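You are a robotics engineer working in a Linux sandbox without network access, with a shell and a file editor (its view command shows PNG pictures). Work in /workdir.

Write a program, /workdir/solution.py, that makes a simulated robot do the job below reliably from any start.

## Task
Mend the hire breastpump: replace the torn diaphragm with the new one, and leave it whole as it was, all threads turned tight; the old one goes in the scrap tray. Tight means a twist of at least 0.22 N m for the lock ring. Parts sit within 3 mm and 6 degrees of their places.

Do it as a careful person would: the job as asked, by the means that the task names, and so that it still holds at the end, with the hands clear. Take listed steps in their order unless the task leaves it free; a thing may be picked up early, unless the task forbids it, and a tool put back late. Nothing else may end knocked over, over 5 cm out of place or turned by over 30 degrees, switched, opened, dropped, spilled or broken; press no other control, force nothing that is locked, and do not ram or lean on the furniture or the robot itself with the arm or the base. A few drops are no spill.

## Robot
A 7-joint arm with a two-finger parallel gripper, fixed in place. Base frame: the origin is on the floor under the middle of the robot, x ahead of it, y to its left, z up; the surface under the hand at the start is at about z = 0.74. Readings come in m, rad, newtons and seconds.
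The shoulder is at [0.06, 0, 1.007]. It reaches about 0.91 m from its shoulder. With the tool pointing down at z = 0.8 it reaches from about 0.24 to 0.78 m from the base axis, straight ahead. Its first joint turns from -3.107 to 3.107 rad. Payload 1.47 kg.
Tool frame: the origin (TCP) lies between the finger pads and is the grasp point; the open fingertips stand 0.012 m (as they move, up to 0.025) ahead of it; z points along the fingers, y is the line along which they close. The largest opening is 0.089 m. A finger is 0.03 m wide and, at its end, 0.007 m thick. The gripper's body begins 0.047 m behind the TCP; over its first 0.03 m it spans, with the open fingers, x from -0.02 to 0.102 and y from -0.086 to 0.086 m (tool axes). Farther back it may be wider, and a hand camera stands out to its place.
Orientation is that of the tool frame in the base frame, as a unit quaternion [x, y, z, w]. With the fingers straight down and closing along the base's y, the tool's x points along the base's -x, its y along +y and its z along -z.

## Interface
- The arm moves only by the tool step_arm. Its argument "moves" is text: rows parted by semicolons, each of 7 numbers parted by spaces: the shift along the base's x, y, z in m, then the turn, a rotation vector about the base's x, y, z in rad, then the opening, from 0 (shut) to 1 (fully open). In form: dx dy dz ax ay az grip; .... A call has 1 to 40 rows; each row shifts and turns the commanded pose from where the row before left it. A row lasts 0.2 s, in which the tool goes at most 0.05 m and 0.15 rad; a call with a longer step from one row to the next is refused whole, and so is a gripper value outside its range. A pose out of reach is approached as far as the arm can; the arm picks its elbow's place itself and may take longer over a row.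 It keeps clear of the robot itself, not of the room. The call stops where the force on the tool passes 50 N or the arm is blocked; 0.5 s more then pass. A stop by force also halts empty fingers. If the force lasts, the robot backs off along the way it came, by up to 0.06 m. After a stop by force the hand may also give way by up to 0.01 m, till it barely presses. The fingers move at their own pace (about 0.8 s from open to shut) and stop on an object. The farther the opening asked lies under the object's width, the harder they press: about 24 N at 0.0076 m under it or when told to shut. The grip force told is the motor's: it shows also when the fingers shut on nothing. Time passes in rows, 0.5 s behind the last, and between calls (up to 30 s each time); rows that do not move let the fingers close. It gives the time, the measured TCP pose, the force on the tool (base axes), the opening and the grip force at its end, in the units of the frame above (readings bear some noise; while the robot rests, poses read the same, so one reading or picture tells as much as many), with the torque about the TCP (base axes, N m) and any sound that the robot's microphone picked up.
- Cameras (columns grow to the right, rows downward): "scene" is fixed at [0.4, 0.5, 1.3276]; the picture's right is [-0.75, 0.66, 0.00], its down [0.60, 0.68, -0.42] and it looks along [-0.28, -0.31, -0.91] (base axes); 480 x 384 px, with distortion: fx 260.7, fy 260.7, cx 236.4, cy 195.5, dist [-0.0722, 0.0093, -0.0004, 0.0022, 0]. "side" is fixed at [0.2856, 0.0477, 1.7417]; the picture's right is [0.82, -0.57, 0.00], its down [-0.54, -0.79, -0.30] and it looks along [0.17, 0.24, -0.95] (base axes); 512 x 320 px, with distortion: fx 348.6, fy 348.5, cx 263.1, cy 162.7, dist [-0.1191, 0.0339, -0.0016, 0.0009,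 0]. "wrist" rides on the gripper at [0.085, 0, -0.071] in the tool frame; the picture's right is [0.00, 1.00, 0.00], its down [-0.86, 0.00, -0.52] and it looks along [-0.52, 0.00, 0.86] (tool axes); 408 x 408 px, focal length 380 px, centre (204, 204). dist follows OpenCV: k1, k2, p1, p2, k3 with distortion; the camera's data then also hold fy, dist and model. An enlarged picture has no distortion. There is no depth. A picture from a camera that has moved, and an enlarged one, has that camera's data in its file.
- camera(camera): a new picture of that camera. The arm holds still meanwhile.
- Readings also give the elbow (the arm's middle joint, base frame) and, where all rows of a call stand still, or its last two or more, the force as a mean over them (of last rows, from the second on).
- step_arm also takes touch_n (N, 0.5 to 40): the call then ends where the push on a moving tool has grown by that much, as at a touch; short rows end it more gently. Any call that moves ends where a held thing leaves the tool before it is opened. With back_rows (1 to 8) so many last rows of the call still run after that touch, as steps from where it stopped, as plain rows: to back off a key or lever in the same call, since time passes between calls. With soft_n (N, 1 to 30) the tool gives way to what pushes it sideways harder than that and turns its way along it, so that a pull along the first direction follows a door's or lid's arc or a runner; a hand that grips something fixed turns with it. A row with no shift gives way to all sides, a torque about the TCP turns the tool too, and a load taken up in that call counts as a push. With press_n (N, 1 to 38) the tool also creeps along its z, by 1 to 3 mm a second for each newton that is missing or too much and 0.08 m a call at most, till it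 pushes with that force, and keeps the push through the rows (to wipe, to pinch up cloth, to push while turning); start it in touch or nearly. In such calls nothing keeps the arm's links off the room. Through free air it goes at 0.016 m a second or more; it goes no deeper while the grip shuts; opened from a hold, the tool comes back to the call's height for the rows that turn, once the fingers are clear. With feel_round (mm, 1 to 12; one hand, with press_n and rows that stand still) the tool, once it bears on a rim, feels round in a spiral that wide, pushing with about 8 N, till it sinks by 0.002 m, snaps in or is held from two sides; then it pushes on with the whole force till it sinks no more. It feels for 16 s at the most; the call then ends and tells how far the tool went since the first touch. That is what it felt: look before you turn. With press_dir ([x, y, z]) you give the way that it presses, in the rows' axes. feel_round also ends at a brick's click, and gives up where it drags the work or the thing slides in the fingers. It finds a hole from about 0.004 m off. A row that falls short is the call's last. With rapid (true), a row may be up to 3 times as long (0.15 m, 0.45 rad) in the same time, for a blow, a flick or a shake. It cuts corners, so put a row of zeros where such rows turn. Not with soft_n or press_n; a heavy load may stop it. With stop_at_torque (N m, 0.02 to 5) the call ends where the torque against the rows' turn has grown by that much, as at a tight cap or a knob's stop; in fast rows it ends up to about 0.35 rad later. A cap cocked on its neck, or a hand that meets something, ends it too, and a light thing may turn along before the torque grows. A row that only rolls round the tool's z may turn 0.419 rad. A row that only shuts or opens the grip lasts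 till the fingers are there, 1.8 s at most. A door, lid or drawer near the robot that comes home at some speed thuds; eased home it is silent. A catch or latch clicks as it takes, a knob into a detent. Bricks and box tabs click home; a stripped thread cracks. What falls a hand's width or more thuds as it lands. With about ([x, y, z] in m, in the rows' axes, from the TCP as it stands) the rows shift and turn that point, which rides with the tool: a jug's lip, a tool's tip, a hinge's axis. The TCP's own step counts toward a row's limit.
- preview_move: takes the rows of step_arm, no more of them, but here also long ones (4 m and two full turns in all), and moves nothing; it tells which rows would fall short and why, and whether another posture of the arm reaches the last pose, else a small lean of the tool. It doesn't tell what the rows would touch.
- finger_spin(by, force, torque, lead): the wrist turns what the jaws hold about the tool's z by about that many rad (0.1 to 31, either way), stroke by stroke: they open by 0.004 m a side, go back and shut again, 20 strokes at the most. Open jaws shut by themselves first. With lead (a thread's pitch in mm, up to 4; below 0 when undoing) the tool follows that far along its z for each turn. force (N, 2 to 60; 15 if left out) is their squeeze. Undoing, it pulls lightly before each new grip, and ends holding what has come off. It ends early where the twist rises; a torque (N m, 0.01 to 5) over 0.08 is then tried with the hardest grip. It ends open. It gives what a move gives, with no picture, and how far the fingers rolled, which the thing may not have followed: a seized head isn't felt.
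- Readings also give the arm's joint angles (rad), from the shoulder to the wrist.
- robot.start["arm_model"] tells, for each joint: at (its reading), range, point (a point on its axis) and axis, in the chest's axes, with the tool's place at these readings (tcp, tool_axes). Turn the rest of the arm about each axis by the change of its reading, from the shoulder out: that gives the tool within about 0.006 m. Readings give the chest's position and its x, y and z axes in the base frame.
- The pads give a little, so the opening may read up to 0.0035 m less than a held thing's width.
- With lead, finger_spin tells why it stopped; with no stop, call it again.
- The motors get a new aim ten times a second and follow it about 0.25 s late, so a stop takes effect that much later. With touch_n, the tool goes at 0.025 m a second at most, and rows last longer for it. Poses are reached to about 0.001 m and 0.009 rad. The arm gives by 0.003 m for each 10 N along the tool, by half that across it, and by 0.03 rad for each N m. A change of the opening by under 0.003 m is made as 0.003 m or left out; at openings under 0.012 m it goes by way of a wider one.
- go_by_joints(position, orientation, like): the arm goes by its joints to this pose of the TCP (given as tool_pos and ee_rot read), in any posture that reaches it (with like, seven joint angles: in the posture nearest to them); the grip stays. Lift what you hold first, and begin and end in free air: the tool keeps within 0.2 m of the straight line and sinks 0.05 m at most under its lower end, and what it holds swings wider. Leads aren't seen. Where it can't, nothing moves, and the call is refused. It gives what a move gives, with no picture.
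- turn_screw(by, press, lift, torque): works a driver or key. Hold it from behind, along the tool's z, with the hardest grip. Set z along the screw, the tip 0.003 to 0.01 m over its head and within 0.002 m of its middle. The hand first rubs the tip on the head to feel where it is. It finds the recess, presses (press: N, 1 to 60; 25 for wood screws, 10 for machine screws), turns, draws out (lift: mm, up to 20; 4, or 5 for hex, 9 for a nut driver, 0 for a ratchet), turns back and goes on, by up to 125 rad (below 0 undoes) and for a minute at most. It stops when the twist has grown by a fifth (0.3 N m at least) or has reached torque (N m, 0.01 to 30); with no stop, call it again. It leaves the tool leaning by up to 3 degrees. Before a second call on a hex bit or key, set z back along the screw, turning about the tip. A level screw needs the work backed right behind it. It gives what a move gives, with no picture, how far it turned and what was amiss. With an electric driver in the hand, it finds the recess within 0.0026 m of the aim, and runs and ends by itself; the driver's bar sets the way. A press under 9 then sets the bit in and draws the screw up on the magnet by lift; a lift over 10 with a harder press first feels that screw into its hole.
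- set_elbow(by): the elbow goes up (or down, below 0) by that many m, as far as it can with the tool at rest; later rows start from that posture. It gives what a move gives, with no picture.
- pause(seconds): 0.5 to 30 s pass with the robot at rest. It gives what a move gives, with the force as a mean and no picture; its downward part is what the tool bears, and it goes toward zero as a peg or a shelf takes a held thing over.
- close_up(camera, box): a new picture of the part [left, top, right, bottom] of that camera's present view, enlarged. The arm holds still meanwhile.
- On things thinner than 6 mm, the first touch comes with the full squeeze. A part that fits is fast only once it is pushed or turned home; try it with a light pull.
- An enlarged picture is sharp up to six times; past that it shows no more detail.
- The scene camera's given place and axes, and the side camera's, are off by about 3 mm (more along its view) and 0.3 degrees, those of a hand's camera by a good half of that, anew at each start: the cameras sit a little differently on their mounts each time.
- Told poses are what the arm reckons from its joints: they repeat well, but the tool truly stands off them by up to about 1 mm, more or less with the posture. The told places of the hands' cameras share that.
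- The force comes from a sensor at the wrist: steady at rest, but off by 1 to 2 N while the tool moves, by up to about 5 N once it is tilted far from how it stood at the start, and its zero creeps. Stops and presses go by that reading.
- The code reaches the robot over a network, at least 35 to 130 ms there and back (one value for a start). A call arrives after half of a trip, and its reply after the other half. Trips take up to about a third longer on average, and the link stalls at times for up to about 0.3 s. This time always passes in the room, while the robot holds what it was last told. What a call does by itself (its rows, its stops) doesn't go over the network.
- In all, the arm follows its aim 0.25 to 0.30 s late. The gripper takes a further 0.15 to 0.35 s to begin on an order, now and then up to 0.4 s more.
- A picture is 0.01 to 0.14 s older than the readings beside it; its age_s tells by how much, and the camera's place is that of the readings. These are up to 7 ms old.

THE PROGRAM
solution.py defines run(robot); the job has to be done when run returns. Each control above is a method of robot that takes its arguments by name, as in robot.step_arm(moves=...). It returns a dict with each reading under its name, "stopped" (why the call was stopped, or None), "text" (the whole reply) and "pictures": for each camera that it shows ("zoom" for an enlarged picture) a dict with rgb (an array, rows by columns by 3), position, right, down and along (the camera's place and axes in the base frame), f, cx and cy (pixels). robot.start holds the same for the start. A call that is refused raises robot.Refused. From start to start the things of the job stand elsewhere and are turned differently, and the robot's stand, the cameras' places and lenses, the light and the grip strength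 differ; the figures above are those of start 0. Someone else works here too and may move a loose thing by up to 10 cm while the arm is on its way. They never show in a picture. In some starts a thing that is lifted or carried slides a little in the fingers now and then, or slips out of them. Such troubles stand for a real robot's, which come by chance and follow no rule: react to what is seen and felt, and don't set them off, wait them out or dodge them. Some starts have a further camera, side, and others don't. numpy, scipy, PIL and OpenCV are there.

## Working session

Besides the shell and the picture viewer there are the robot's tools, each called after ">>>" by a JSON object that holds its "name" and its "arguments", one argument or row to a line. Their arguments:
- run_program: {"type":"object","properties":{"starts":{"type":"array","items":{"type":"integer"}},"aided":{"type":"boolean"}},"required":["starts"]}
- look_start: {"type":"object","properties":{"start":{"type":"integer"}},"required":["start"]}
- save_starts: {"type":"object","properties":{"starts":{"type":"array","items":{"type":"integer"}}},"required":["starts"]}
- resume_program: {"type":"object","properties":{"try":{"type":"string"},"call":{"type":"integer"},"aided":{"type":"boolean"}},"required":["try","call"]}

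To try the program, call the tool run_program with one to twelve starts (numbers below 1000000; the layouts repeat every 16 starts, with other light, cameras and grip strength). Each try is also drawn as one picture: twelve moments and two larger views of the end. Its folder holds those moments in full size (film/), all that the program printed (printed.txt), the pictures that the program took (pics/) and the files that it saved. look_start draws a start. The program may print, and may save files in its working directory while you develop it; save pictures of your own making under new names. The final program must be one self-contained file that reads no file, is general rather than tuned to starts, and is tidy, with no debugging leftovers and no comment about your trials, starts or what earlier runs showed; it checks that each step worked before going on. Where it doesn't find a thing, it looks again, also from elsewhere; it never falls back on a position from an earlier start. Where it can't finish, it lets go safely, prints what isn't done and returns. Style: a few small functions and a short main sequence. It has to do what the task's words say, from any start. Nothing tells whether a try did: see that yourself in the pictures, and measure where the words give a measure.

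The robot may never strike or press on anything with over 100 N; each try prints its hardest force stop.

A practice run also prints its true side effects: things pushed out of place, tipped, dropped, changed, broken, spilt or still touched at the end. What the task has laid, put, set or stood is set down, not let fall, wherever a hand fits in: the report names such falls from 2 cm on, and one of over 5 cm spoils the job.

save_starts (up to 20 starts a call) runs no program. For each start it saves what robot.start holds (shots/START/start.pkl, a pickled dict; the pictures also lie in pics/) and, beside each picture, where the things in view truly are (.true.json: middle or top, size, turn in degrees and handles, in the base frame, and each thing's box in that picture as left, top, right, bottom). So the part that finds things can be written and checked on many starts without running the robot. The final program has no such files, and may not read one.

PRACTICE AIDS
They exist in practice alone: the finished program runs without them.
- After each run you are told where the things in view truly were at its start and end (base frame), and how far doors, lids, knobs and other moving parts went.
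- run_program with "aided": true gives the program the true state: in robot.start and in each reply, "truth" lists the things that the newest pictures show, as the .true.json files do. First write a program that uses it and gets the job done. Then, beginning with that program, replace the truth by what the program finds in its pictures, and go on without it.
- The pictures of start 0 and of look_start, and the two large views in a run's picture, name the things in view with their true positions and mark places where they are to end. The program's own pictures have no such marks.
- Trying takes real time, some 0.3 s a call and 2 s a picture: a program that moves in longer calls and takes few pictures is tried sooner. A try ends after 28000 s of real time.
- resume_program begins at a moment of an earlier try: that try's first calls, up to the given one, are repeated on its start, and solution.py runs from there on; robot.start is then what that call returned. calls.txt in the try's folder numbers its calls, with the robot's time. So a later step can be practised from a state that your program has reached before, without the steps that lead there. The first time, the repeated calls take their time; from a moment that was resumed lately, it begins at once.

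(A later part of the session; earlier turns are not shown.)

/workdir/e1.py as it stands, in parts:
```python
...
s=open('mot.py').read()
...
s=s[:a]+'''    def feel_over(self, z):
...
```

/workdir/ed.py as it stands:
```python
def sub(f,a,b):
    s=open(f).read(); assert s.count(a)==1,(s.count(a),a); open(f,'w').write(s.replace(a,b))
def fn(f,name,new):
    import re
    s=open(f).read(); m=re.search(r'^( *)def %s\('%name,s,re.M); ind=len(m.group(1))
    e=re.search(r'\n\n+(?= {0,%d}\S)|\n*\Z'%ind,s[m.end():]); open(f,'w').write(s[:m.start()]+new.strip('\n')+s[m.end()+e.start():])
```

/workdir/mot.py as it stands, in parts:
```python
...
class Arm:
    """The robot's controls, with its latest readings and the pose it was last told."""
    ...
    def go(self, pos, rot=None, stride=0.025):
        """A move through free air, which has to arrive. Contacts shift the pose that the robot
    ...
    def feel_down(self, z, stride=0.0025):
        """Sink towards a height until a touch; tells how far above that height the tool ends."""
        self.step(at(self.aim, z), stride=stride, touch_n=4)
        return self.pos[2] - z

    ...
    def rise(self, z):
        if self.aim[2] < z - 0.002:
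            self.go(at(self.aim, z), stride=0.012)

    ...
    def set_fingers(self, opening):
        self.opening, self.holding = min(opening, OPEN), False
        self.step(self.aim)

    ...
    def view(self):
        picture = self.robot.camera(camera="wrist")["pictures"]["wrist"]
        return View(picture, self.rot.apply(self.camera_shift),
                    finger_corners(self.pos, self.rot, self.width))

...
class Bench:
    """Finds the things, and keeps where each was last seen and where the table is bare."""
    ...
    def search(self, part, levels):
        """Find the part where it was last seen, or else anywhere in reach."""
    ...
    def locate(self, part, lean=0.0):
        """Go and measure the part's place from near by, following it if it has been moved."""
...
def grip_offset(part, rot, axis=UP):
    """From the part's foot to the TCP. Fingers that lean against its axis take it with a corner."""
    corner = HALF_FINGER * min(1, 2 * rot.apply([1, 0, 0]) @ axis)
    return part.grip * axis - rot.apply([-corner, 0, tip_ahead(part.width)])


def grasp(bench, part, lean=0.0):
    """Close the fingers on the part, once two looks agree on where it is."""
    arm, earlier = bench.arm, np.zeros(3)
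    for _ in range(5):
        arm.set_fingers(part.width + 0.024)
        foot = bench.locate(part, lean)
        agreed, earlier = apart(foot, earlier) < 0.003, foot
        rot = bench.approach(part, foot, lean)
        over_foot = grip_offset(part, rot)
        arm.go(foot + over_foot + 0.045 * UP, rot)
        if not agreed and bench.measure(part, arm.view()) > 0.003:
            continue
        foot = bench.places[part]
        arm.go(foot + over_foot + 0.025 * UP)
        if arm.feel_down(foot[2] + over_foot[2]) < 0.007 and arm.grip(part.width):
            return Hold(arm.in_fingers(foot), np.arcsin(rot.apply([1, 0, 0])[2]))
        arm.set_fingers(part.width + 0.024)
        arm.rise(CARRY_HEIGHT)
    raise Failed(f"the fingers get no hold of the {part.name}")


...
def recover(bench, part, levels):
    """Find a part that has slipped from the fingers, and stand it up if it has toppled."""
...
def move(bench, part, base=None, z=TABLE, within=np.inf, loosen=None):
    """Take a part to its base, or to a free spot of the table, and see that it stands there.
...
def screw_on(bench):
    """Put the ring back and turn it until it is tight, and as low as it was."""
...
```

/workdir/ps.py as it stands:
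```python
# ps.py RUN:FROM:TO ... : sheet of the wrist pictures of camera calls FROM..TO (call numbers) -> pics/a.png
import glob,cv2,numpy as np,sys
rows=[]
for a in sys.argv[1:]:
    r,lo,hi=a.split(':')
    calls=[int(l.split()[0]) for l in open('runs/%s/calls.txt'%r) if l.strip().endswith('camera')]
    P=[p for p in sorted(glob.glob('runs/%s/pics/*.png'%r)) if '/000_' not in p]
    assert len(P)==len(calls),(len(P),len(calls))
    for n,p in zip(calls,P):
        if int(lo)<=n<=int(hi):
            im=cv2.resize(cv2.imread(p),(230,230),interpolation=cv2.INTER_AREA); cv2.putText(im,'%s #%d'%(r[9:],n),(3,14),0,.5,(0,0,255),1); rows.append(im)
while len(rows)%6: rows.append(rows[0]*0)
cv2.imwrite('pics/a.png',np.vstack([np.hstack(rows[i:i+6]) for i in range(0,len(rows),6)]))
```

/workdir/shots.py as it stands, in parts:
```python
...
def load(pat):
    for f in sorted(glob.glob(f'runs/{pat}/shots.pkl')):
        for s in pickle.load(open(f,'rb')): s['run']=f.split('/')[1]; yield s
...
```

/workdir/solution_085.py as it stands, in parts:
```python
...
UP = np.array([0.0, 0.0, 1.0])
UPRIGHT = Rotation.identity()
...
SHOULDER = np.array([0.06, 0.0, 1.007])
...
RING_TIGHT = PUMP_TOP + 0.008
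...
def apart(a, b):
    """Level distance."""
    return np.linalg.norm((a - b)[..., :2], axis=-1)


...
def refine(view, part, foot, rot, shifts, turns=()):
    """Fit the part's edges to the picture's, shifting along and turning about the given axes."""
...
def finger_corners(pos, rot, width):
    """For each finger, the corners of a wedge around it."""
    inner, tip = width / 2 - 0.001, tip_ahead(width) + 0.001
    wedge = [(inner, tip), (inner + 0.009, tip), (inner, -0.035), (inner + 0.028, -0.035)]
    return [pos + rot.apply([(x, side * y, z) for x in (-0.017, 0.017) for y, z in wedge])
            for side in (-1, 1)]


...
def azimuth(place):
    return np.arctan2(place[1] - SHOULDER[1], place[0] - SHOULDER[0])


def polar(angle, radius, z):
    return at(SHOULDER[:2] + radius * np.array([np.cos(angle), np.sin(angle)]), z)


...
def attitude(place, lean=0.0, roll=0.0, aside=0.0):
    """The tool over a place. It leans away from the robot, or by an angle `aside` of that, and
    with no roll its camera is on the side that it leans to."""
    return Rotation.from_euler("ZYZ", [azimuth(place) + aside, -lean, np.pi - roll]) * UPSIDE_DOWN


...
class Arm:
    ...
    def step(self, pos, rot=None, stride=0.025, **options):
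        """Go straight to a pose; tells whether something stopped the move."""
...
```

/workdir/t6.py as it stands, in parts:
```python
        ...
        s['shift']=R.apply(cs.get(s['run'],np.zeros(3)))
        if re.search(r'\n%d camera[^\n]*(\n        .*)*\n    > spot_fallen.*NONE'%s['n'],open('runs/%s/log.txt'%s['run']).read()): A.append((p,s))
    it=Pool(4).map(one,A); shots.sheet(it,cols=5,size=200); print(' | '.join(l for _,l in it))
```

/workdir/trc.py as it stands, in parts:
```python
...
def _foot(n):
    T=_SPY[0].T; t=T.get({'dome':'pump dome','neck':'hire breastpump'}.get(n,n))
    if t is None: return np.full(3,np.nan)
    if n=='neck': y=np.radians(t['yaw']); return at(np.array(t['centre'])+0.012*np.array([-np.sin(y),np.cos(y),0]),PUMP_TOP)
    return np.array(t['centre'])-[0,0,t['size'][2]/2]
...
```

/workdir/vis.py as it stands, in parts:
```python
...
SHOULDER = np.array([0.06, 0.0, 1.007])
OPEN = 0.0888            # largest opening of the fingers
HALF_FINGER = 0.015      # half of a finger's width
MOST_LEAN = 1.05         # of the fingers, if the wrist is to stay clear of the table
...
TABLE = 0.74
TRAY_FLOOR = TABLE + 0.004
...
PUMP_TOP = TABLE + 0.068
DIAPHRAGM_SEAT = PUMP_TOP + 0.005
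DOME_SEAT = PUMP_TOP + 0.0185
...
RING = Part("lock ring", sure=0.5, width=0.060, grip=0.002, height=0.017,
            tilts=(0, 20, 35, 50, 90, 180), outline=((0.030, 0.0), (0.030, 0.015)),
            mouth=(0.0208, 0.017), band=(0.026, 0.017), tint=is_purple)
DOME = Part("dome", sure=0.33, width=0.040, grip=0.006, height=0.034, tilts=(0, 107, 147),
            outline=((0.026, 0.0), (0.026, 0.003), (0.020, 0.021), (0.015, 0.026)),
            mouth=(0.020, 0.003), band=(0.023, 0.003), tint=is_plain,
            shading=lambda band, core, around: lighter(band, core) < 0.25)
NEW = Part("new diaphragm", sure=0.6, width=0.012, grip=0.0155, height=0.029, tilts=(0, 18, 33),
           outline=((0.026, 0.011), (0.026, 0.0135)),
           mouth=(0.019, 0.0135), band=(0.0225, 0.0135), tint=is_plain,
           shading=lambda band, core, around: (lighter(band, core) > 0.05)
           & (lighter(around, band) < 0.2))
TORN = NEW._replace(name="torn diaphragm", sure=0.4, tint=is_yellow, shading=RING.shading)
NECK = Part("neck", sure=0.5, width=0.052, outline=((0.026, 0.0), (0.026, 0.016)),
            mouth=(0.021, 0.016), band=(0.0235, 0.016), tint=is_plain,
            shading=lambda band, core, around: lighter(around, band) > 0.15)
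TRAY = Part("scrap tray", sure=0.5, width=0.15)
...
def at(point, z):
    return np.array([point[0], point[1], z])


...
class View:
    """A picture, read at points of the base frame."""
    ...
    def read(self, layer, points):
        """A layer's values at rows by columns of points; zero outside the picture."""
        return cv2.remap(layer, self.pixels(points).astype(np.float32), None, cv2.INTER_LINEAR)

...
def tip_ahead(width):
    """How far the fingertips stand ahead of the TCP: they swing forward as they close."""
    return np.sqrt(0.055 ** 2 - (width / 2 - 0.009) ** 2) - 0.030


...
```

>>> {"name": "run_program", "arguments": {
  "starts": [415,418],
  "aided": true
}}

```text
start 415: the program ran to its end; ended at 411 s after 193 calls; force stops 0; side effects: none; picture: runs/088_start415/film.png
truly, at the start (base frame, m): hire breastpump middle [0.44, 0.285, 0.782], turned -54.0 degrees; new diaphragm middle [0.304, 0.493, 0.754], turned 69.0 degrees; pump dome middle [0.45, 0.292, 0.843], turned -54.0 degrees; lock ring middle [0.45, 0.292, 0.824], turned -54.0 degrees; torn diaphragm middle [0.45, 0.292, 0.827], turned -54.0 degrees; scrap top [0.785, 0.205, 0.744], turned -45.0 degrees
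truly, at the end (base frame, m): hire breastpump middle [0.441, 0.285, 0.782], turned -54.0 degrees; new diaphragm middle [0.451, 0.291, 0.827], turned 21.0 degrees; pump dome middle [0.451, 0.291, 0.843], turned -54.0 degrees; lock ring middle [0.45, 0.292, 0.824], turned 154.0 degrees; torn diaphragm middle [0.786, 0.204, 0.758], turned -82.0 degrees; scrap top [0.785, 0.205, 0.744], turned -45.0 degrees; leaflet middle [0.729, 0.542, 0.873], turned -54.0 degrees; scrap tray middle [0.785, 0.205, 0.754], turned -45.0 degrees
The pump is mended.

start 418: the program ran to its end; ended at 401 s after 181 calls; force stops 1, the hardest at 50 N; side effects: none; picture: runs/088_start418/film.png
truly, at the start (base frame, m): hire breastpump middle [0.438, 0.241, 0.782], turned -17.0 degrees; new diaphragm middle [0.186, 0.479, 0.754], turned -67.0 degrees; pump dome middle [0.442, 0.252, 0.843], turned -17.0 degrees; lock ring middle [0.442, 0.253, 0.824], turned -17.0 degrees; torn diaphragm middle [0.442, 0.252, 0.827], turned -17.0 degrees; scrap top [0.714, 0.205, 0.744], turned -45.0 degrees; leaflet middle [0.677, 0.529, 0.873], turned -47.0 degrees; scrap tray middle [0.714, 0.205, 0.754], turned -45.0 degrees
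truly, at the end (base frame, m): hire breastpump middle [0.439, 0.241, 0.782], turned -17.0 degrees; new diaphragm middle [0.441, 0.253, 0.827], turned -40.0 degrees; pump dome middle [0.442, 0.252, 0.843], turned -18.0 degrees; lock ring middle [0.442, 0.252, 0.824], turned -30.0 degrees; torn diaphragm middle [0.713, 0.205, 0.758], turned -34.0 degrees; scrap top [0.714, 0.205, 0.744], turned -45.0 degrees; scrap tray middle [0.714, 0.205, 0.754], turned -45.0 degrees; leaflet middle [0.677, 0.529, 0.873], turned -47.0 degrees
The pump is mended.
```

```bash
cd /workdir && ./sm '088*' && cat > pl.py <<'E'
# pl.py RUNGLOB : compact trace of the peel rounds (tool offset mm, side force, dome/torn tilt)
import re,glob,sys,numpy as np
for f in sorted(glob.glob('runs/%s/log.txt'%sys.argv[1])):
    t=open(f).read(); i=t.find('## peel'); 
    num=lambda s:np.array([float(x) for x in s.split(',')])
    p0=num(re.findall(r' t\d+ \[([^]]*)\]',t[:i])[-1]); seg=t[i:t.find('##',i+5)]; o=[]; td=tt=0; rel=0
    for b in re.split(r'\n(?=\d)',seg)[1:]:
        m=re.search(r' t\d+ \[([^]]*)\] F\[([^]]*)\]',b)
        if not m: continue
        d=(num(m.group(1))-p0)*1000; F=num(m.group(2))
        x=re.search(r'pump dome .* tilt(\d+)',b); td=x.group(1) if x else td
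        x=re.search(r'torn diaphragm .* tilt(\d+)',b); tt=x.group(1) if x else tt
        if 'camera' in b: o.append('CAM\n'); continue
        o.append('(%.0f,%.0f %.0fN %s/%s)'%(np.hypot(*d[:2]),d[2],np.hypot(*F[:2]),td,tt))
    print(f.split('/')[1], re.findall(r'w[\d.]+/(\d+)',t[:i])[-1],'N grip')
    for l in ' '.join(o).split('CAM\n'):
        w=re.findall(r'\([^)]*\)',l)
        if len(w)>1: print('  ',' '.join(w[-6:]))
E
python3 pl.py '088*'; python3 pl.py 082_start233; python3 pl.py '082_start24*'
```

```text
088_start415 j3=2.3 ^ ^ ^ ^ Gr L STOP#49 Gd ^ peel . . L STOP#80 Gt L STOP#100 Gn L STOP#126 feel Gd L STOP#146 Gr L STOP#165 STOP#169 Gr tighten
088_start418 j3=1.1 ^ ^ ^ ^ Gr L STOP#48 Gd peel . . L STOP#76 Gt L STOP#95 Gn L STOP#117 feel Gd L STOP#137 Gr L STOP#156 Gr tighten
088_start415 20 N grip
   (5,14 3N 0/17) (9,14 0N 0/7) (10,14 0N 0/7) (3,22 1N 0/7) (1,22 1N 0/7) (1,34 1N 0/7)
088_start418 23 N grip
   (7,7 0N 0/1) (7,14 0N 0/1) (10,15 0N 0/1) (10,15 1N 0/1) (2,23 0N 0/1) (2,35 1N 0/1)
082_start233 20 N grip
   (4,4 14N 3/4) (8,15 8N 2/18) (13,15 0N 3/8) (10,15 0N 3/8) (2,23 0N 3/8) (1,35 0N 3/8)
082_start240 22 N grip
   (7,14 0N 0/0) (10,15 0N 0/0) (9,14 0N 0/0) (2,23 0N 0/0) (0,21 0N 0/0) (1,34 0N 0/0)
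082_start241 28 N grip
   (4,7 5N 0/9) (7,15 2N 0/20) (10,15 0N 0/9) (9,14 0N 0/9) (2,23 0N 0/9) (1,34 0N 0/9)
082_start242 25 N grip
   (5,7 4N 0/9) (7,14 1N 0/19) (10,14 0N 0/13) (11,14 0N 0/13) (1,22 0N 0/13) (2,34 0N 0/13)
082_start243 28 N grip
   (8,15 5N 1/19) (10,14 0N 0/0) (12,14 0N 0/0) (2,23 1N 0/0) (1,22 0N 1/0) (1,34 0N 1/0)
```

```bash
cd /workdir && cp solution_085.py solution.py; sed -i "s/^        if not m: continue/        if 'camera' in b: o.append('CAM\\\\n')\n        if not m: continue/" pl.py && sed -i 's/w\[-6:\]/w[-7:]/' pl.py && python3 pl.py 082_start233; for f in runs/0{55,56,66,68,78,79,80,81,82,83}*/log.txt; do python3 - $f <<'E'
import sys,re
t=open(sys.argv[1]).read(); i=t.find('## peel')
if i>0:
    seg=t[i:t.find('##',i+5)]; n=len(re.findall(r"'touch_n'",seg))+1
    print(n if n==1 else '%d(%s)'%(n,sys.argv[1].split('/')[1]),end=' ')
E
done
```

```text
082_start233 20 N grip
   (2,0 10N 1/1) (3,8 7N 1/10) (6,15 3N 1/18) (7,14 4N 8/17) (7,18 4N 1/14) (2,23 0N 0/12) (1,22 0N 0/12)
   (1,0 14N 0/0) (2,3 8N 1/1) (7,15 0N 1/1) (10,14 0N 1/1) (9,15 0N 1/1) (3,22 0N 1/1) (0,22 0N 1/1)
   (1,-1 0N 0/0) (2,-1 12N 0/0) (3,2 11N 2/2) (11,15 0N 1/1) (12,14 0N 1/1) (11,15 0N 1/1) (1,23 0N 1/1)
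   (2,0 1N 0/0) (2,0 13N 0/0) (4,4 14N 3/4) (8,15 8N 2/18) (13,15 0N 3/8) (10,15 0N 3/8) (2,23 0N 3/8)
1 1 3(055_start102) 1 1 1 1 1 1 1 1 1 1 1 1 1 1 1 1 1 1 1 1 1 1 2(066_start201) 1 1 1 1 1 1 1 4(066_start209) 2(066_start210) 1 2(068_start212) 1 1 1 1 1 1 1 1 1 1 1 1 1 1 1 1 1 1 1 1 1 1 1 1 1 1 1 1 1 1 4(082_start233) 1 1 1 1 1 1 1 1 1 1 1 1 1 1 
```

```bash
cd /workdir && cat > rec2.py <<'E'

# development only: go on with the job from a dome that slipped while it was peeled
def run(robot):
    bench=Bench(Arm(robot)); arm=bench.arm; arm.opening=arm.width
    bench.places={NECK:_foot('neck'),RING:at(_foot('lock ring'),TABLE),NEW:at(_foot('new diaphragm'),TABLE),TRAY:np.array([.785,.205,TABLE])}
    bench.places[DOME]=at(bench.places[NECK],DOME_SEAT); bench.places[TORN]=at(bench.places[NECK],DIAPHRAGM_SEAT)
    bench.wide_views.append(View(robot.camera(camera='scene')['pictures']['scene'],zoom=3))
    recover(bench,DOME,{TABLE,PUMP_TOP,DOME_SEAT})
    move(bench, DOME, loosen=peel); move(bench, TORN, TRAY, TRAY_FLOOR, within=0.03); move(bench, NEW, NECK, DIAPHRAGM_SEAT, within=0.003)
    move(bench, DOME, NEW, DOME_SEAT, within=0.002); screw_on(bench); print('done')
E
./mk rec2.py; cat runs/087_start415/calls.txt | tail -3
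```

```text
68 177.1 s step_arm
69 180.1 s step_arm
70 181.9 s step_arm
```

>>> {"name": "resume_program", "arguments": {
  "try": "087_start415",
  "call": 70,
  "aided": true
}}

```text
start 415: the program crashed; ended at 1065 s after 330 calls; force stops 0; side effects: none; picture: runs/089_start415/film.png
truly, at the start (base frame, m): hire breastpump middle [0.44, 0.285, 0.782], turned -54.0 degrees; new diaphragm middle [0.304, 0.493, 0.754], turned 69.0 degrees; pump dome middle [0.45, 0.292, 0.843], turned -54.0 degrees; lock ring middle [0.45, 0.292, 0.824], turned -54.0 degrees; torn diaphragm middle [0.45, 0.292, 0.827], turned -54.0 degrees; scrap top [0.785, 0.205, 0.744], turned -45.0 degrees
truly, at the end (base frame, m): hire breastpump middle [0.441, 0.283, 0.782], turned -54.0 degrees; new diaphragm middle [0.451, 0.291, 0.827], turned 22.0 degrees; pump dome middle [0.452, 0.29, 0.843], turned 93.0 degrees; lock ring middle [0.451, 0.291, 0.824], turned -90.0 degrees; scrap top [0.785, 0.205, 0.744], turned -45.0 degrees; leaflet middle [0.729, 0.542, 0.873], turned -54.0 degrees; scrap tray middle [0.785, 0.205, 0.754], turned -45.0 degrees
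Traceback (most recent call last):
  File "solution.py", line 1021, in run
    try: _run(spy)
         ~~~~^^^^^
  File "solution.py", line 1050, in _run
    def _run(spy): _SPY[0]=spy; _run2(spy)
                                ~~~~~^^^^^
  File "solution.py", line 990, in run
    move(bench, DOME, NEW, DOME_SEAT, within=0.002); screw_on(bench); print('done')
                                                     ~~~~~~~~^^^^^^^
  File "solution.py", line 958, in screw_on
    raise Failed("the lock ring doesn't go tight")
<run_path>.Failed: the lock ring doesn't go tight
```

```bash
cd /workdir && cp solution_085.py solution.py; ./sm '089*'; ./lf '089*' | grep -E '>|##|pump dome' | head -24 | cut -c1-100
```

```text
089_start415 j3=1.5 recover ^ NONE ^ Gd peel . . L STOP#43 Gt L STOP#63 Gn L STOP#87 feel Gd DROP#104 recover ^ stand_up ^ stand_up L STOP#141 ^ stand_up DROP#162 ^ notouch ^ notouch Gd L STOP#194 Gr L STOP#213 STOP#217 STOP#221 Gr tighten Gr L STOP#261 STOP#265 Gr tighten Gr L STOP#306 Gr tighten
  pump dome [.449,.294,.866] tilt3 yaw-54 rel[ 2.   .7 12.6]
## recover dome
  pump dome [.446,.287,.844] tilt0 yaw-53 rel[-4.8  4.4 34.7]
    > spot_fallen dome NONE
    > spot dome .51 err[ 1.4  1.6 -.5] tilt0
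## grasp dome
    > spot dome .51 err[ 1.   2.  -.5] tilt0
    > spot dome .45 err[ 2.5  2.2 -.5] tilt0
## peel 
  pump dome [.447,.285,.843] tilt0 yaw-52 rel[-3.5 -.3 13.2]
  pump dome [.45,.282,.851] tilt0 yaw-53 rel[-3.6 -.3 12. ]
  pump dome [.45,.282,.858] tilt0 yaw-53 rel[-3.4 -.6 12.9]
  pump dome [.455,.29,.858] tilt0 yaw-53 rel[-3.5  .2 12.4]
  pump dome [.442,.28,.86] tilt1 yaw-53 rel[-3.1  .2 12.4]
  pump dome [.445,.289,.866] tilt0 yaw-46 rel[-3.  -.3 12.5]
  pump dome [.445,.288,.879] tilt0 yaw-46 rel[-3.5 -.3 12.1]
## set_down dome
  pump dome [.445,.288,.896] tilt0 yaw-46 rel[-3.  -.3 12.5]
  pump dome [.543,.142,.895] tilt0 yaw-162 rel[-3.6 -.5 12.6]
  pump dome [.543,.143,.824] tilt0 yaw-162 rel[-3.3 -.6 11.8]
  pump dome [.548,.114,.8] tilt0 yaw-162 rel[-4.1 -.4 11.9]
## lower 
  pump dome [.549,.113,.757] tilt0 yaw-162 rel[-3.7 -1.1 12.3]
    > spot dome .68 err[-3.6  2.4  . ] tilt0
```

```bash
cd /workdir && ./lf '089*' | grep -E 'finger_spin' | sed -e 's/.*spin//' | cut -c1-170; ./lf '089*' | grep 'torn d \[' | tail -1; python3 - <<'E'
import pickle,numpy as np,glob
from solution_085 import *
def misfits(run):
    S=[s for s in pickle.load(open(run+'/shots.pkl','rb')) if s['cam']=='wrist' and s['tag'].startswith('spot lock ring')]
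    out=[]
    for a,b in zip(S,S[1:]):
        Ra,Rb=Rotation.from_quat(a['rot']),Rotation.from_quat(b['rot'])
        if abs((Ra*Rb.inv()).magnitude()-3)>.1 or b['n']-a['n']>4: continue
        rows,feet=[],[]
        for s,R in((a,Ra),(b,Rb)):
            v=View(s['pic'],s['shift'],finger_corners(np.array(s['pos']),R,s['w']))
            feet.append(refine(v,RING,s['seen'][0][2],UPRIGHT,np.eye(3)).foot-RING_TIGHT*UP); rows.append(np.hstack([-R.as_matrix(),np.eye(3)[:,:2]]))
        out.append(1000*np.linalg.lstsq(np.vstack(rows),np.concatenate(feet),rcond=None)[0][:3])
    return out
for r in ('089_start415','088_start415'): print(r,[m.round(1) for m in misfits('runs/'+r)])
print([tuple(round(float(np.linalg.norm(m)),1) for m in misfits(r)) for r in sorted(glob.glob('runs/082*'))])
E
```

```text
{'by': 25,'force': 30,'torque': .35,'lead': 3} t680 [.4509,.2901,.8398] F[-.2,.5,.1] w.0733/0 STOP:the twist at the wrist rose to the torque asked for ['fingers rolled: 1
{'by': -22,'force': 30,'torque': 1.0,'lead': -3} t770 [.4496,.2904,.8517] F[-.6,.7,.0] w.0587/24 STOP:it has come off its thread and is still held ['fingers rolled: -15.3
{'by': 25,'force': 30,'torque': .35,'lead': 3} t870 [.4505,.2904,.8403] F[-.3,.3,.4] w.0742/0 STOP:the twist at the wrist rose to the torque asked for ['fingers rolled: 1
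{'by': -22,'force': 30,'torque': 1.0,'lead': -3} t962 [.4512,.2904,.8542] F[-.5,.6,.1] w.0587/24 STOP:it has come off its thread and is still held ['fingers rolled: -15.8
{'by': 25,'force': 30,'torque': .35,'lead': 3} t1049 [.4498,.2917,.8394] F[-.4,.3,.2] w.0739/0 STOP:the twist at the wrist rose to the torque asked for ['fingers rolled: 
  torn d [.787,.204,.758] tilt0 yaw-82 rel[-4.6 -.8 28.3]
089_start415 [array([ 3. , -1.3, -1.5]), array([ 2.9, -1.2, -1.6]), array([ 3.1, -1.4, -1.5])]
088_start415 [array([ 3. , -1.6, -1.4]), array([-0. ,  0.2, -0.3])]
[(1.5, 0.2), (0.7, 0.1), (1.7, 0.1), (0.6, 0.2), (3.0, 0.6), (4.1, 1.0), (3.2, 0.8), (2.4, 0.6), (0.8, 0.4), (2.7, 0.5), (0.9, 0.6), (3.1, 0.8)]
```

```bash
cd /workdir && cmp solution.py solution_085.py && echo same
```

```text
same
```

>>> {"name": "run_program", "arguments": {
  "starts": [420,421,422,423,424,425,426,427,428,429],
  "aided": false
}}

```text
start 420: the program ran to its end; ended at 428 s after 189 calls; force stops 0; side effects: none; picture: runs/090_start420/film.png
truly, at the start (base frame, m): hire breastpump middle [0.451, 0.474, 0.782], turned -43.0 degrees; new diaphragm middle [0.334, 0.605, 0.754], turned 147.0 degrees; pump dome middle [0.459, 0.482, 0.843], turned -43.0 degrees; lock ring middle [0.459, 0.482, 0.824], turned -43.0 degrees; torn diaphragm middle [0.459, 0.482, 0.827], turned -43.0 degrees; scrap top [0.75, 0.311, 0.744], turned -45.0 degrees
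truly, at the end (base frame, m): hire breastpump middle [0.452, 0.473, 0.782], turned -43.0 degrees; new diaphragm middle [0.461, 0.481, 0.827], turned 90.0 degrees; pump dome middle [0.46, 0.481, 0.843], turned -40.0 degrees; lock ring middle [0.46, 0.482, 0.824], turned -54.0 degrees; torn diaphragm middle [0.75, 0.312, 0.758], turned -76.0 degrees; scrap top [0.75, 0.311, 0.744], turned -45.0 degrees; leaflet middle [0.755, 0.605, 0.873], turned -33.0 degrees; scrap tray middle [0.75, 0.311, 0.754], turned -45.0 degrees
The pump is mended.

start 421: the program ran to its end; ended at 281 s after 125 calls; force stops 0; side effects: none; picture: runs/090_start421/film.png
truly, at the start (base frame, m): hire breastpump middle [0.505, 0.099, 0.782], turned -134.0 degrees; new diaphragm middle [0.819, 0.355, 0.754], turned 142.0 degrees; pump dome middle [0.514, 0.09, 0.843], turned -134.0 degrees; lock ring middle [0.514, 0.09, 0.824], turned -134.0 degrees; torn diaphragm middle [0.514, 0.09, 0.827], turned -134.0 degrees; scrap top [0.65, -0.26, 0.744], turned -90.0 degrees
truly, at the end (base frame, m): hire breastpump middle [0.505, 0.099, 0.782], turned -134.0 degrees; new diaphragm middle [0.837, 0.449, 0.754], turned 130.0 degrees; pump dome middle [0.425, 0.28, 0.757], turned -85.0 degrees; lock ring middle [0.514, -0.121, 0.748], turned 176.0 degrees; torn diaphragm middle [0.649, -0.26, 0.758], turned -168.0 degrees; scrap top [0.65, -0.26, 0.744], turned -90.0 degrees
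Stopped: the arm doesn't reach [0.83 0.44 0.81]. Not done: seat the new diaphragm, put the dome back, screw the lock ring tight

start 422: the program ran to its end; ended at 429 s after 193 calls; force stops 0; side effects: none; picture: runs/090_start422/film.png
truly, at the start (base frame, m): hire breastpump middle [0.412, 0.397, 0.782], turned -19.0 degrees; new diaphragm middle [0.287, 0.692, 0.754], turned -91.0 degrees; pump dome middle [0.416, 0.409, 0.843], turned -19.0 degrees; lock ring middle [0.416, 0.409, 0.824], turned -19.0 degrees; torn diaphragm middle [0.416, 0.409, 0.827], turned -19.0 degrees; scrap top [0.679, 0.311, 0.744], turned -45.0 degrees
truly, at the end (base frame, m): hire breastpump middle [0.412, 0.397, 0.782], turned -19.0 degrees; new diaphragm middle [0.416, 0.409, 0.827], turned -115.0 degrees; pump dome middle [0.417, 0.409, 0.843], turned -13.0 degrees; lock ring middle [0.416, 0.409, 0.824], turned -25.0 degrees; torn diaphragm middle [0.678, 0.31, 0.758], turned -48.0 degrees; scrap top [0.679, 0.311, 0.744], turned -45.0 degrees; leaflet middle [0.657, 0.633, 0.873], turned -55.0 degrees; scrap tray middle [0.679, 0.311, 0.754], turned -45.0 degrees
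The pump is mended.

start 423: the program ran to its end; ended at 414 s after 184 calls; force stops 0; side effects: none; picture: runs/090_start423/film.png
truly, at the start (base frame, m): hire breastpump middle [0.44, 0.005, 0.782], turned -33.0 degrees; new diaphragm middle [0.729, 0.263, 0.754], turned -160.0 degrees; pump dome middle [0.446, 0.015, 0.843], turned -33.0 degrees; lock ring middle [0.446, 0.015, 0.824], turned -33.0 degrees; torn diaphragm middle [0.446, 0.015, 0.827], turned -33.0 degrees; scrap top [0.55, -0.36, 0.744], turned -90.0 degrees; scrap tray middle [0.55, -0.36, 0.754], turned -90.0 degrees; leaflet middle [0.769, -0.142, 0.873], turned -102.0 degrees
truly, at the end (base frame, m): hire breastpump middle [0.44, 0.005, 0.782], turned -33.0 degrees; new diaphragm middle [0.446, 0.015, 0.827], turned 179.0 degrees; pump dome middle [0.445, 0.015, 0.843], turned -47.0 degrees; lock ring middle [0.446, 0.015, 0.824], turned -64.0 degrees; torn diaphragm middle [0.548, -0.36, 0.758], turned -80.0 degrees; scrap top [0.55, -0.36, 0.744], turned -90.0 degrees; leaflet middle [0.769, -0.142, 0.873], turned -102.0 degrees
The pump is mended.

start 424: the program ran to its end; ended at 425 s after 184 calls; force stops 0; side effects: none; picture: runs/090_start424/film.png
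truly, at the start (base frame, m): hire breastpump middle [0.476, 0.207, 0.782], turned -54.0 degrees; new diaphragm middle [0.278, 0.381, 0.754], turned 11.0 degrees; pump dome middle [0.486, 0.214, 0.843], turned -54.0 degrees; lock ring middle [0.486, 0.214, 0.824], turned -54.0 degrees; torn diaphragm middle [0.486, 0.214, 0.827], turned -54.0 degrees; scrap top [0.714, 0.134, 0.744], turned -45.0 degrees
truly, at the end (base frame, m): hire breastpump middle [0.476, 0.207, 0.782], turned -54.0 degrees; new diaphragm middle [0.485, 0.214, 0.827], turned -114.0 degrees; pump dome middle [0.485, 0.215, 0.843], turned -53.0 degrees; lock ring middle [0.485, 0.214, 0.824], turned -60.0 degrees; torn diaphragm middle [0.714, 0.133, 0.758], turned -75.0 degrees; scrap top [0.714, 0.134, 0.744], turned -45.0 degrees; leaflet middle [0.744, 0.394, 0.873], turned -40.0 degrees; scrap tray middle [0.714, 0.134, 0.754], turned -45.0 degrees
The pump is mended.

start 425: the program ran to its end; ended at 412 s after 180 calls; force stops 0; side effects: none; picture: runs/090_start425/film.png
truly, at the start (base frame, m): hire breastpump middle [0.364, 0.21, 0.782], turned -35.0 degrees; new diaphragm middle [0.304, 0.441, 0.754], turned 43.0 degrees; pump dome middle [0.371, 0.22, 0.843], turned -35.0 degrees; lock ring middle [0.371, 0.22, 0.824], turned -35.0 degrees; torn diaphragm middle [0.371, 0.22, 0.827], turned -35.0 degrees; scrap top [0.679, 0.17, 0.744], turned -45.0 degrees
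truly, at the end (base frame, m): hire breastpump middle [0.364, 0.21, 0.782], turned -35.0 degrees; new diaphragm middle [0.372, 0.22, 0.827], turned 40.0 degrees; pump dome middle [0.37, 0.22, 0.843], turned -41.0 degrees; lock ring middle [0.371, 0.22, 0.824], turned -27.0 degrees; torn diaphragm middle [0.68, 0.17, 0.758], turned -62.0 degrees; scrap top [0.679, 0.17, 0.744], turned -45.0 degrees; leaflet middle [0.588, 0.514, 0.873], turned -60.0 degrees; scrap tray middle [0.679, 0.17, 0.754], turned -45.0 degrees
The pump is mended.

start 426: the program ran to its end; ended at 414 s after 197 calls; force stops 0; side effects: none; picture: runs/090_start426/film.png
truly, at the start (base frame, m): hire breastpump middle [0.478, 0.221, 0.782], turned -21.0 degrees; new diaphragm middle [0.343, 0.395, 0.754], turned -33.0 degrees; pump dome middle [0.482, 0.233, 0.843], turned -21.0 degrees; lock ring middle [0.482, 0.233, 0.824], turned -21.0 degrees; torn diaphragm middle [0.482, 0.233, 0.827], turned -21.0 degrees; scrap top [0.75, 0.17, 0.744], turned -45.0 degrees
truly, at the end (base frame, m): hire breastpump middle [0.478, 0.22, 0.782], turned -21.0 degrees; new diaphragm middle [0.482, 0.231, 0.827], turned -130.0 degrees; pump dome middle [0.482, 0.231, 0.843], turned -25.0 degrees; lock ring middle [0.482, 0.232, 0.824], turned 149.0 degrees; torn diaphragm middle [0.751, 0.169, 0.758], turned -45.0 degrees; scrap top [0.75, 0.17, 0.744], turned -45.0 degrees; leaflet middle [0.603, 0.535, 0.873], turned -42.0 degrees; scrap tray middle [0.75, 0.17, 0.754], turned -45.0 degrees
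The pump is mended.

start 427: the program ran to its end; ended at 407 s after 190 calls; force stops 0; side effects: none; picture: runs/090_start427/film.png
truly, at the start (base frame, m): hire breastpump middle [0.438, 0.317, 0.782], turned 10.0 degrees; new diaphragm middle [0.381, 0.577, 0.754], turned -101.0 degrees; pump dome middle [0.436, 0.328, 0.843], turned 10.0 degrees; lock ring middle [0.436, 0.328, 0.824], turned 10.0 degrees; torn diaphragm middle [0.436, 0.328, 0.827], turned 10.0 degrees; scrap top [0.714, 0.205, 0.744], turned -45.0 degrees
truly, at the end (base frame, m): hire breastpump middle [0.438, 0.317, 0.782], turned 10.0 degrees; new diaphragm middle [0.436, 0.328, 0.827], turned -145.0 degrees; pump dome middle [0.436, 0.329, 0.843], turned 10.0 degrees; lock ring middle [0.436, 0.328, 0.824], turned 179.0 degrees; torn diaphragm middle [0.715, 0.206, 0.758], turned -23.0 degrees; scrap top [0.715, 0.205, 0.744], turned -45.0 degrees; leaflet middle [0.674, 0.51, 0.873], turned -43.0 degrees; scrap tray middle [0.715, 0.205, 0.754], turned -45.0 degrees
The pump is mended.

start 428: the program ran to its end; ended at 426 s after 190 calls; force stops 0; side effects: none; picture: runs/090_start428/film.png
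truly, at the start (base frame, m): hire breastpump middle [0.551, 0.359, 0.782], turned -9.0 degrees; new diaphragm middle [0.431, 0.517, 0.754], turned 98.0 degrees; pump dome middle [0.553, 0.371, 0.843], turned -9.0 degrees; lock ring middle [0.553, 0.371, 0.824], turned -9.0 degrees; torn diaphragm middle [0.553, 0.371, 0.827], turned -9.0 degrees; scrap top [0.82, 0.24, 0.744], turned -45.0 degrees
truly, at the end (base frame, m): hire breastpump middle [0.551, 0.359, 0.782], turned -9.0 degrees; new diaphragm middle [0.553, 0.372, 0.827], turned 55.0 degrees; pump dome middle [0.553, 0.37, 0.843], turned -11.0 degrees; lock ring middle [0.553, 0.371, 0.824], turned -114.0 degrees; torn diaphragm middle [0.821, 0.241, 0.758], turned -96.0 degrees; scrap top [0.82, 0.24, 0.744], turned -45.0 degrees; leaflet middle [0.737, 0.572, 0.873], turned -49.0 degrees; scrap tray middle [0.82, 0.24, 0.754], turned -45.0 degrees
The pump is mended.

start 429: the program ran to its end; ended at 421 s after 181 calls; force stops 0; side effects: none; picture: runs/090_start429/film.png
truly, at the start (base frame, m): hire breastpump middle [0.448, 0.42, 0.782], turned -26.0 degrees; new diaphragm middle [0.318, 0.564, 0.754], turned -171.0 degrees; pump dome middle [0.454, 0.43, 0.843], turned -26.0 degrees; lock ring middle [0.454, 0.43, 0.824], turned -26.0 degrees; torn diaphragm middle [0.454, 0.43, 0.827], turned -26.0 degrees; scrap top [0.714, 0.276, 0.744], turned -45.0 degrees
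truly, at the end (base frame, m): hire breastpump middle [0.448, 0.42, 0.782], turned -26.0 degrees; new diaphragm middle [0.453, 0.43, 0.827], turned 150.0 degrees; pump dome middle [0.453, 0.431, 0.843], turned -30.0 degrees; lock ring middle [0.454, 0.431, 0.824], turned -52.0 degrees; torn diaphragm middle [0.713, 0.276, 0.758], turned -55.0 degrees; scrap top [0.714, 0.276, 0.744], turned -45.0 degrees; leaflet middle [0.63, 0.623, 0.873], turned -43.0 degrees; scrap tray middle [0.714, 0.276, 0.754], turned -45.0 degrees
The pump is mended.
```

```bash
cd /workdir && ./cs '090*'
```

```text
420 c1Jc3c1c1c1cc1Jc3cc2Jc3c3c1c3 F 3cc5c3c1c10c1c3c5c4c1c6c7c1c4c1c6c7c3c1c5c5c3c1c5cc12c2c1c3 F 3c1c1c1
421 cJc3c1c1c1cc1Jc3cc2Jc3cc2JJc3c3c1c3 F 3cc5c3c1c10c1c3c5c3c1c6c5c1c4c3c5
422 cJc3c1c1c1cc1Jc3cc2Jc3c3c1c3 F 3cc5c3c1c10c1c3c5c4c1c6c5c1c4c1c6c6c7c3c1c5c5c3c1c5cc12c2c1c3 F 3c1c1c1
423 c1Jc3c1c1c1ccc1Jc3cc2JJc3c3c1c3 F 3cc5c3c1c10c1c3c5c3c1c6c5c1c4c1c6c7c3c1c5c5c3c1c5cc8c2c1c3 F 3c1c1c1
424 c1JJc3c1c1c1cc1Jc3cc2Jc3c3c1c3 F 3cc5c3c1c9c1c3c5c3c1c6c5c1c4c1c6c5c3c1c5c5c3c1c5cc12c2c1c3 F 3c1c1c1
425 cJc3c1c1c1cc1Jc3cc2JJc3c3c1c3 F 3cc5c3c1c10c1c3c5c3c1c6c5c1c4c1c6c5c3c1c5c5c3c1c5cc8c2c1c3 F 3c1c1c1
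426 c1Jc3c1c1c1cc1Jc3cc2Jc3c3c1c3 F 3cc5c3c1c9c1c3c5c4c1c6c5c1c4c1c4c1c1c6c7c3c1c5c5c2J2c1c5cc12c2c1c3 F 3c1c1c1
427 c1JccJc3c1c1c1cc1Jc3cc2Jc3c3c1c3 F 3cc5c3J1c1c10c1c3c5c3c1c6c5c1c4c1c6c7c3c1c5c5c3c1c5cc11c2c1c3 F 3c1c1c1
428 cJc3c1c1c1cc1Jc3cc2Jc3c3c1c3 F 3cc5c3c1c9c1c3c5c4c1c6c7c1c4c1c6c5c3c1c5c5c3c1c4c1c1c5cc8c2c1c3 F 3c1c1c1
429 cJc3c1c1c1cc1Jc3cc2Jc3c3c1c3 F 3cc5c3c1c10c1c3c5c4c1c6c5c1c4c1c6c7c3c1c5c5c3c1c5cc7c2c1c3 F 3c1c1c1
```

```bash
cd /workdir; python3 ps.py 090_start421:15:30 090_start421:112:125; cat > reach.py <<'E'

def run(robot):
    arm=Arm(robot); arm.opening=0.0; p=_foot('new diaphragm'); print(p, apart(p,SHOULDER))
    for lean in (.8,.9,1.0,1.1):
        rot=attitude(p,lean)
        arm.step(polar(azimuth(p),.85,.82),rot); 
        arm.step(polar(azimuth(p),.90,.82),rot,stride=.003); 
        c=arm.pos+arm.rot.apply([-.015,0,.025])
        print(lean,'r %.4f z %.4f d %.4f lean %.3f corner d %.4f'%(apart(arm.pos,SHOULDER),arm.pos[2],np.linalg.norm(arm.pos-SHOULDER),np.arcsin(arm.rot.apply([1,0,0])[2]),np.linalg.norm(c-SHOULDER)),np.round(arm.joints,2), robot.log[-1][-170:] if lean==1 else '')
E
./mk reach.py
```

```text
(no output)
```

View /workdir/pics/a.png

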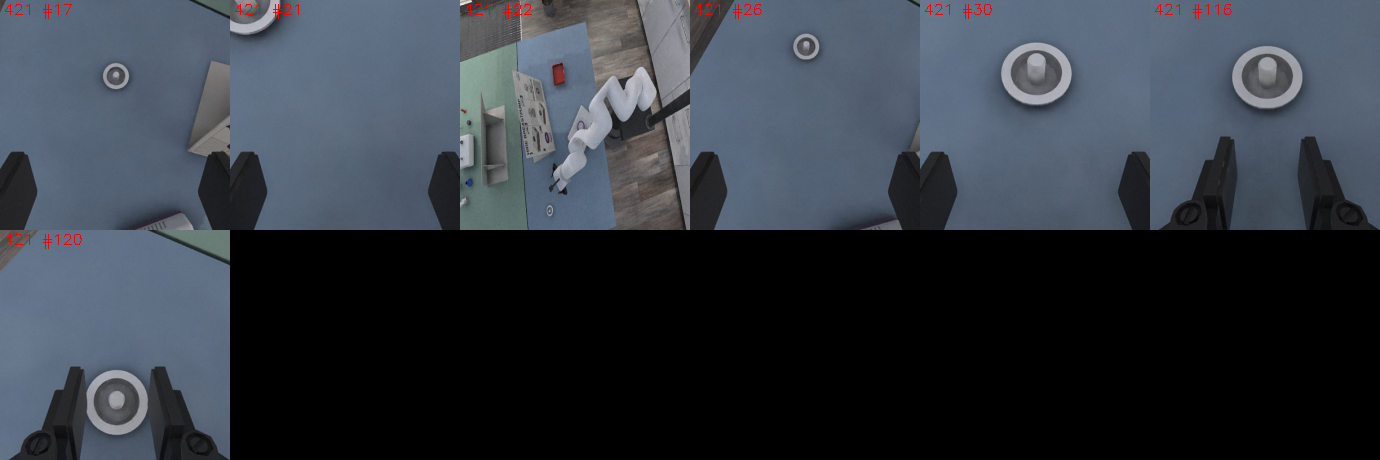

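>>> {"name": "resume_program", "arguments": {
  "try": "090_start421",
  "call": 120,
  "aided": true
}}

```text
start 421: the program ran to its end; ended at 291 s after 8 calls; force stops 0; side effects: none; picture: runs/091_start421/film.png
truly, at the start (base frame, m): hire breastpump middle [0.505, 0.099, 0.782], turned -134.0 degrees; new diaphragm middle [0.819, 0.355, 0.754], turned 142.0 degrees; pump dome middle [0.514, 0.09, 0.843], turned -134.0 degrees; lock ring middle [0.514, 0.09, 0.824], turned -134.0 degrees; torn diaphragm middle [0.514, 0.09, 0.827], turned -134.0 degrees; scrap top [0.65, -0.26, 0.744], turned -90.0 degrees
truly, at the end (base frame, m): hire breastpump middle [0.505, 0.099, 0.782], turned -134.0 degrees; new diaphragm middle [0.837, 0.449, 0.754], turned 130.0 degrees; pump dome middle [0.425, 0.28, 0.757], turned -85.0 degrees; lock ring middle [0.514, -0.121, 0.748], turned 176.0 degrees; torn diaphragm middle [0.649, -0.26, 0.758], turned -168.0 degrees; scrap top [0.65, -0.26, 0.744], turned -90.0 degrees
[0.837  0.449  0.7395] 0.89740180521325
0.8 r 0.8750 z 0.8196 d 0.8948 lean 0.797 corner d 0.9084 [ 0.53  1.5  -0.    0.4  -0.01  0.44  0.02] 
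0.9 r 0.8821 z 0.8208 d 0.9015 lean 0.898 corner d 0.9175 [ 0.52  1.49  0.    0.48  0.01  0.27 -0.01] 
1.0 r 0.8869 z 0.8204 d 0.9063 lean 1.000 corner d 0.9246 [ 0.53  1.56 -0.    0.43  0.01  0.15 -0.  ] 04] F[0.7, -0.1, 0.0] w0.0000/22 j[ 0.5 -0.  -0. ] ['out of reach, approached as far as the arm can: row 14 (row 14: the arm is stretched; short by 0.004 m and 0.0 rad)']
1.1 r 0.8873 z 0.8196 d 0.9068 lean 1.103 corner d 0.9274 [ 0.52  1.63  0.    0.37  0.01  0.04 -0.01]
```

```bash
cd /workdir; cat > reach.py <<'E'

def run(robot):
    arm=Arm(robot); arm.opening=0.0
    for d,z in ((.010,.748),(.016,.748),(.022,.748),(.022,.743),(.016,.743)):
        p=_foot('new diaphragm'); R=apart(p,SHOULDER); a=azimuth(p)
        rot=attitude(p,1.0); c=rot.apply([-.015,0,tip_ahead(0)])
        arm.step(polar(a,R-d,.775)-c,rot)
        s=arm.step(polar(a,R-d,z)-c,rot,stride=.002,touch_n=3)
        k=arm.pos+arm.rot.apply([-.015,0,tip_ahead(0)]); T=robot.T['new diaphragm']
        print('d%.3f'%d,bool(s),'corner %.4f z %.4f tilt %d F%s'%(R-apart(k,SHOULDER),k[2],T['tilt'],arm.force),end=' -> ')
        arm.step(polar(a,apart(arm.aim,SHOULDER)-.03,arm.aim[2]),stride=.002); T=robot.T['new diaphragm']
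        print('tilt %d F%s'%(T['tilt'],arm.force),end=' -> ')
        arm.step(arm.aim+.04*UP,stride=.004); arm.view(); T=robot.T['new diaphragm']
        print('moved %.4f tilt %d'%(R-apart(_foot('new diaphragm'),SHOULDER),T['tilt']))
E
./mk reach.py
```

```text
(no output)
```

>>> {"name": "resume_program", "arguments": {
  "try": "090_start421",
  "call": 120,
  "aided": true
}}

```text
start 421: the program ran to its end; ended at 331 s after 25 calls; force stops 0; side effects: none; picture: runs/092_start421/film.png
truly, at the start (base frame, m): hire breastpump middle [0.505, 0.099, 0.782], turned -134.0 degrees; new diaphragm middle [0.819, 0.355, 0.754], turned 142.0 degrees; pump dome middle [0.514, 0.09, 0.843], turned -134.0 degrees; lock ring middle [0.514, 0.09, 0.824], turned -134.0 degrees; torn diaphragm middle [0.514, 0.09, 0.827], turned -134.0 degrees; scrap top [0.65, -0.26, 0.744], turned -90.0 degrees
truly, at the end (base frame, m): hire breastpump middle [0.505, 0.099, 0.782], turned -134.0 degrees; new diaphragm middle [0.839, 0.449, 0.754], turned 128.0 degrees; pump dome middle [0.425, 0.28, 0.757], turned -85.0 degrees; lock ring middle [0.514, -0.121, 0.748], turned 176.0 degrees; torn diaphragm middle [0.649, -0.26, 0.758], turned -168.0 degrees; scrap top [0.65, -0.26, 0.744], turned -90.0 degrees
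d0.010 True corner 0.0103 z 0.7566 tilt 1 F[0.4 0.1 0.5] -> tilt 0 F[0.6 0.2 0.4] -> moved -0.0022 tilt 0
d0.016 True corner 0.0146 z 0.7518 tilt 1 F[0.3 0.  1.3] -> tilt 0 F[0.5 0.  0.2] -> moved 0.0022 tilt 0
d0.022 True corner 0.0223 z 0.7520 tilt 0 F[0.6 0.2 1.1] -> tilt 0 F[0.8 0.  0.1] -> moved -0.0022 tilt 0
d0.022 True corner 0.0228 z 0.7519 tilt 0 F[0.  0.1 1.5] -> tilt 0 F[0.3 0.  0.3] -> moved -0.0014 tilt 0
d0.016 True corner 0.0159 z 0.7517 tilt 0 F[0.4 0.3 1. ] -> tilt 0 F[0.6 0.3 0. ] -> moved 0.0019 tilt 0
```

```bash
cd /workdir; cp mot.py mot_085.py; cp vis.py vis_085.py; python3 - <<'E'
from ed import *
sub('vis.py','''OPEN = 0.0888 ''','''REACH = 0.9055           # from the shoulder to the TCP, with the arm stretched
OPEN = 0.0888 ''')
sub('mot.py','''def grasp(bench''','''def draw_nearer(bench, part):
    """Pinch a part at the very end of the arm's reach with the fingertips, and slide it closer."""
    arm, foot = bench.arm, bench.places[part]
    rot = attitude(foot, MOST_LEAN)
    pos = foot + grip_offset(part, rot)
    radius = min(apart(pos, SHOULDER), np.sqrt(REACH ** 2 - (pos - SHOULDER)[2] ** 2))
    arm.go(polar(azimuth(foot), radius, pos[2] + 0.03), rot)
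    arm.feel_down(pos[2])
    arm.set_fingers(part.width - 0.009)
    arm.step(polar(azimuth(foot), radius - 0.04, arm.pos[2] + 0.002), stride=0.003)
    arm.set_fingers(part.width + 0.024)
    arm.rise(pos[2] + 0.045)


def grasp(bench''')
sub('mot.py','''        foot = bench.locate(part, lean)
        agreed,''','''        foot = bench.locate(part, lean)
        if apart(foot, SHOULDER) > REACH - 0.03:
            draw_nearer(bench, part)
            continue
        agreed,''')
E
cat > reach.py <<'E'

def run(robot):
    bench=Bench(Arm(robot)); arm=bench.arm; arm.opening=arm.width
    bench.places={NECK:np.array([.514,.09,PUMP_TOP]),NEW:at(_foot('new diaphragm'),TABLE)}
    bench.wide_views.append(View(robot.camera(camera='scene')['pictures']['scene'],zoom=3))
    move(bench, NEW, NECK, DIAPHRAGM_SEAT, within=0.003); print('done')
E
./mk reach.py
```

```text
(no output)
```

>>> {"name": "resume_program", "arguments": {
  "try": "090_start421",
  "call": 116,
  "aided": true
}}

```text
start 421: the program ran to its end; ended at 322 s after 32 calls; force stops 0; side effects: none; picture: runs/093_start421/film.png
truly, at the start (base frame, m): hire breastpump middle [0.505, 0.099, 0.782], turned -134.0 degrees; new diaphragm middle [0.819, 0.355, 0.754], turned 142.0 degrees; pump dome middle [0.514, 0.09, 0.843], turned -134.0 degrees; lock ring middle [0.514, 0.09, 0.824], turned -134.0 degrees; torn diaphragm middle [0.514, 0.09, 0.827], turned -134.0 degrees; scrap top [0.65, -0.26, 0.744], turned -90.0 degrees
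truly, at the end (base frame, m): hire breastpump middle [0.505, 0.099, 0.782], turned -134.0 degrees; new diaphragm middle [0.514, 0.09, 0.828], turned -178.0 degrees; pump dome middle [0.425, 0.28, 0.757], turned -85.0 degrees; lock ring middle [0.514, -0.121, 0.748], turned 176.0 degrees; torn diaphragm middle [0.649, -0.26, 0.758], turned -168.0 degrees; scrap top [0.65, -0.26, 0.744], turned -90.0 degrees; leaflet middle [0.874, -0.033, 0.873], turned -80.0 degrees; scrap tray middle [0.65, -0.26, 0.754], turned -90.0 degrees
done
```

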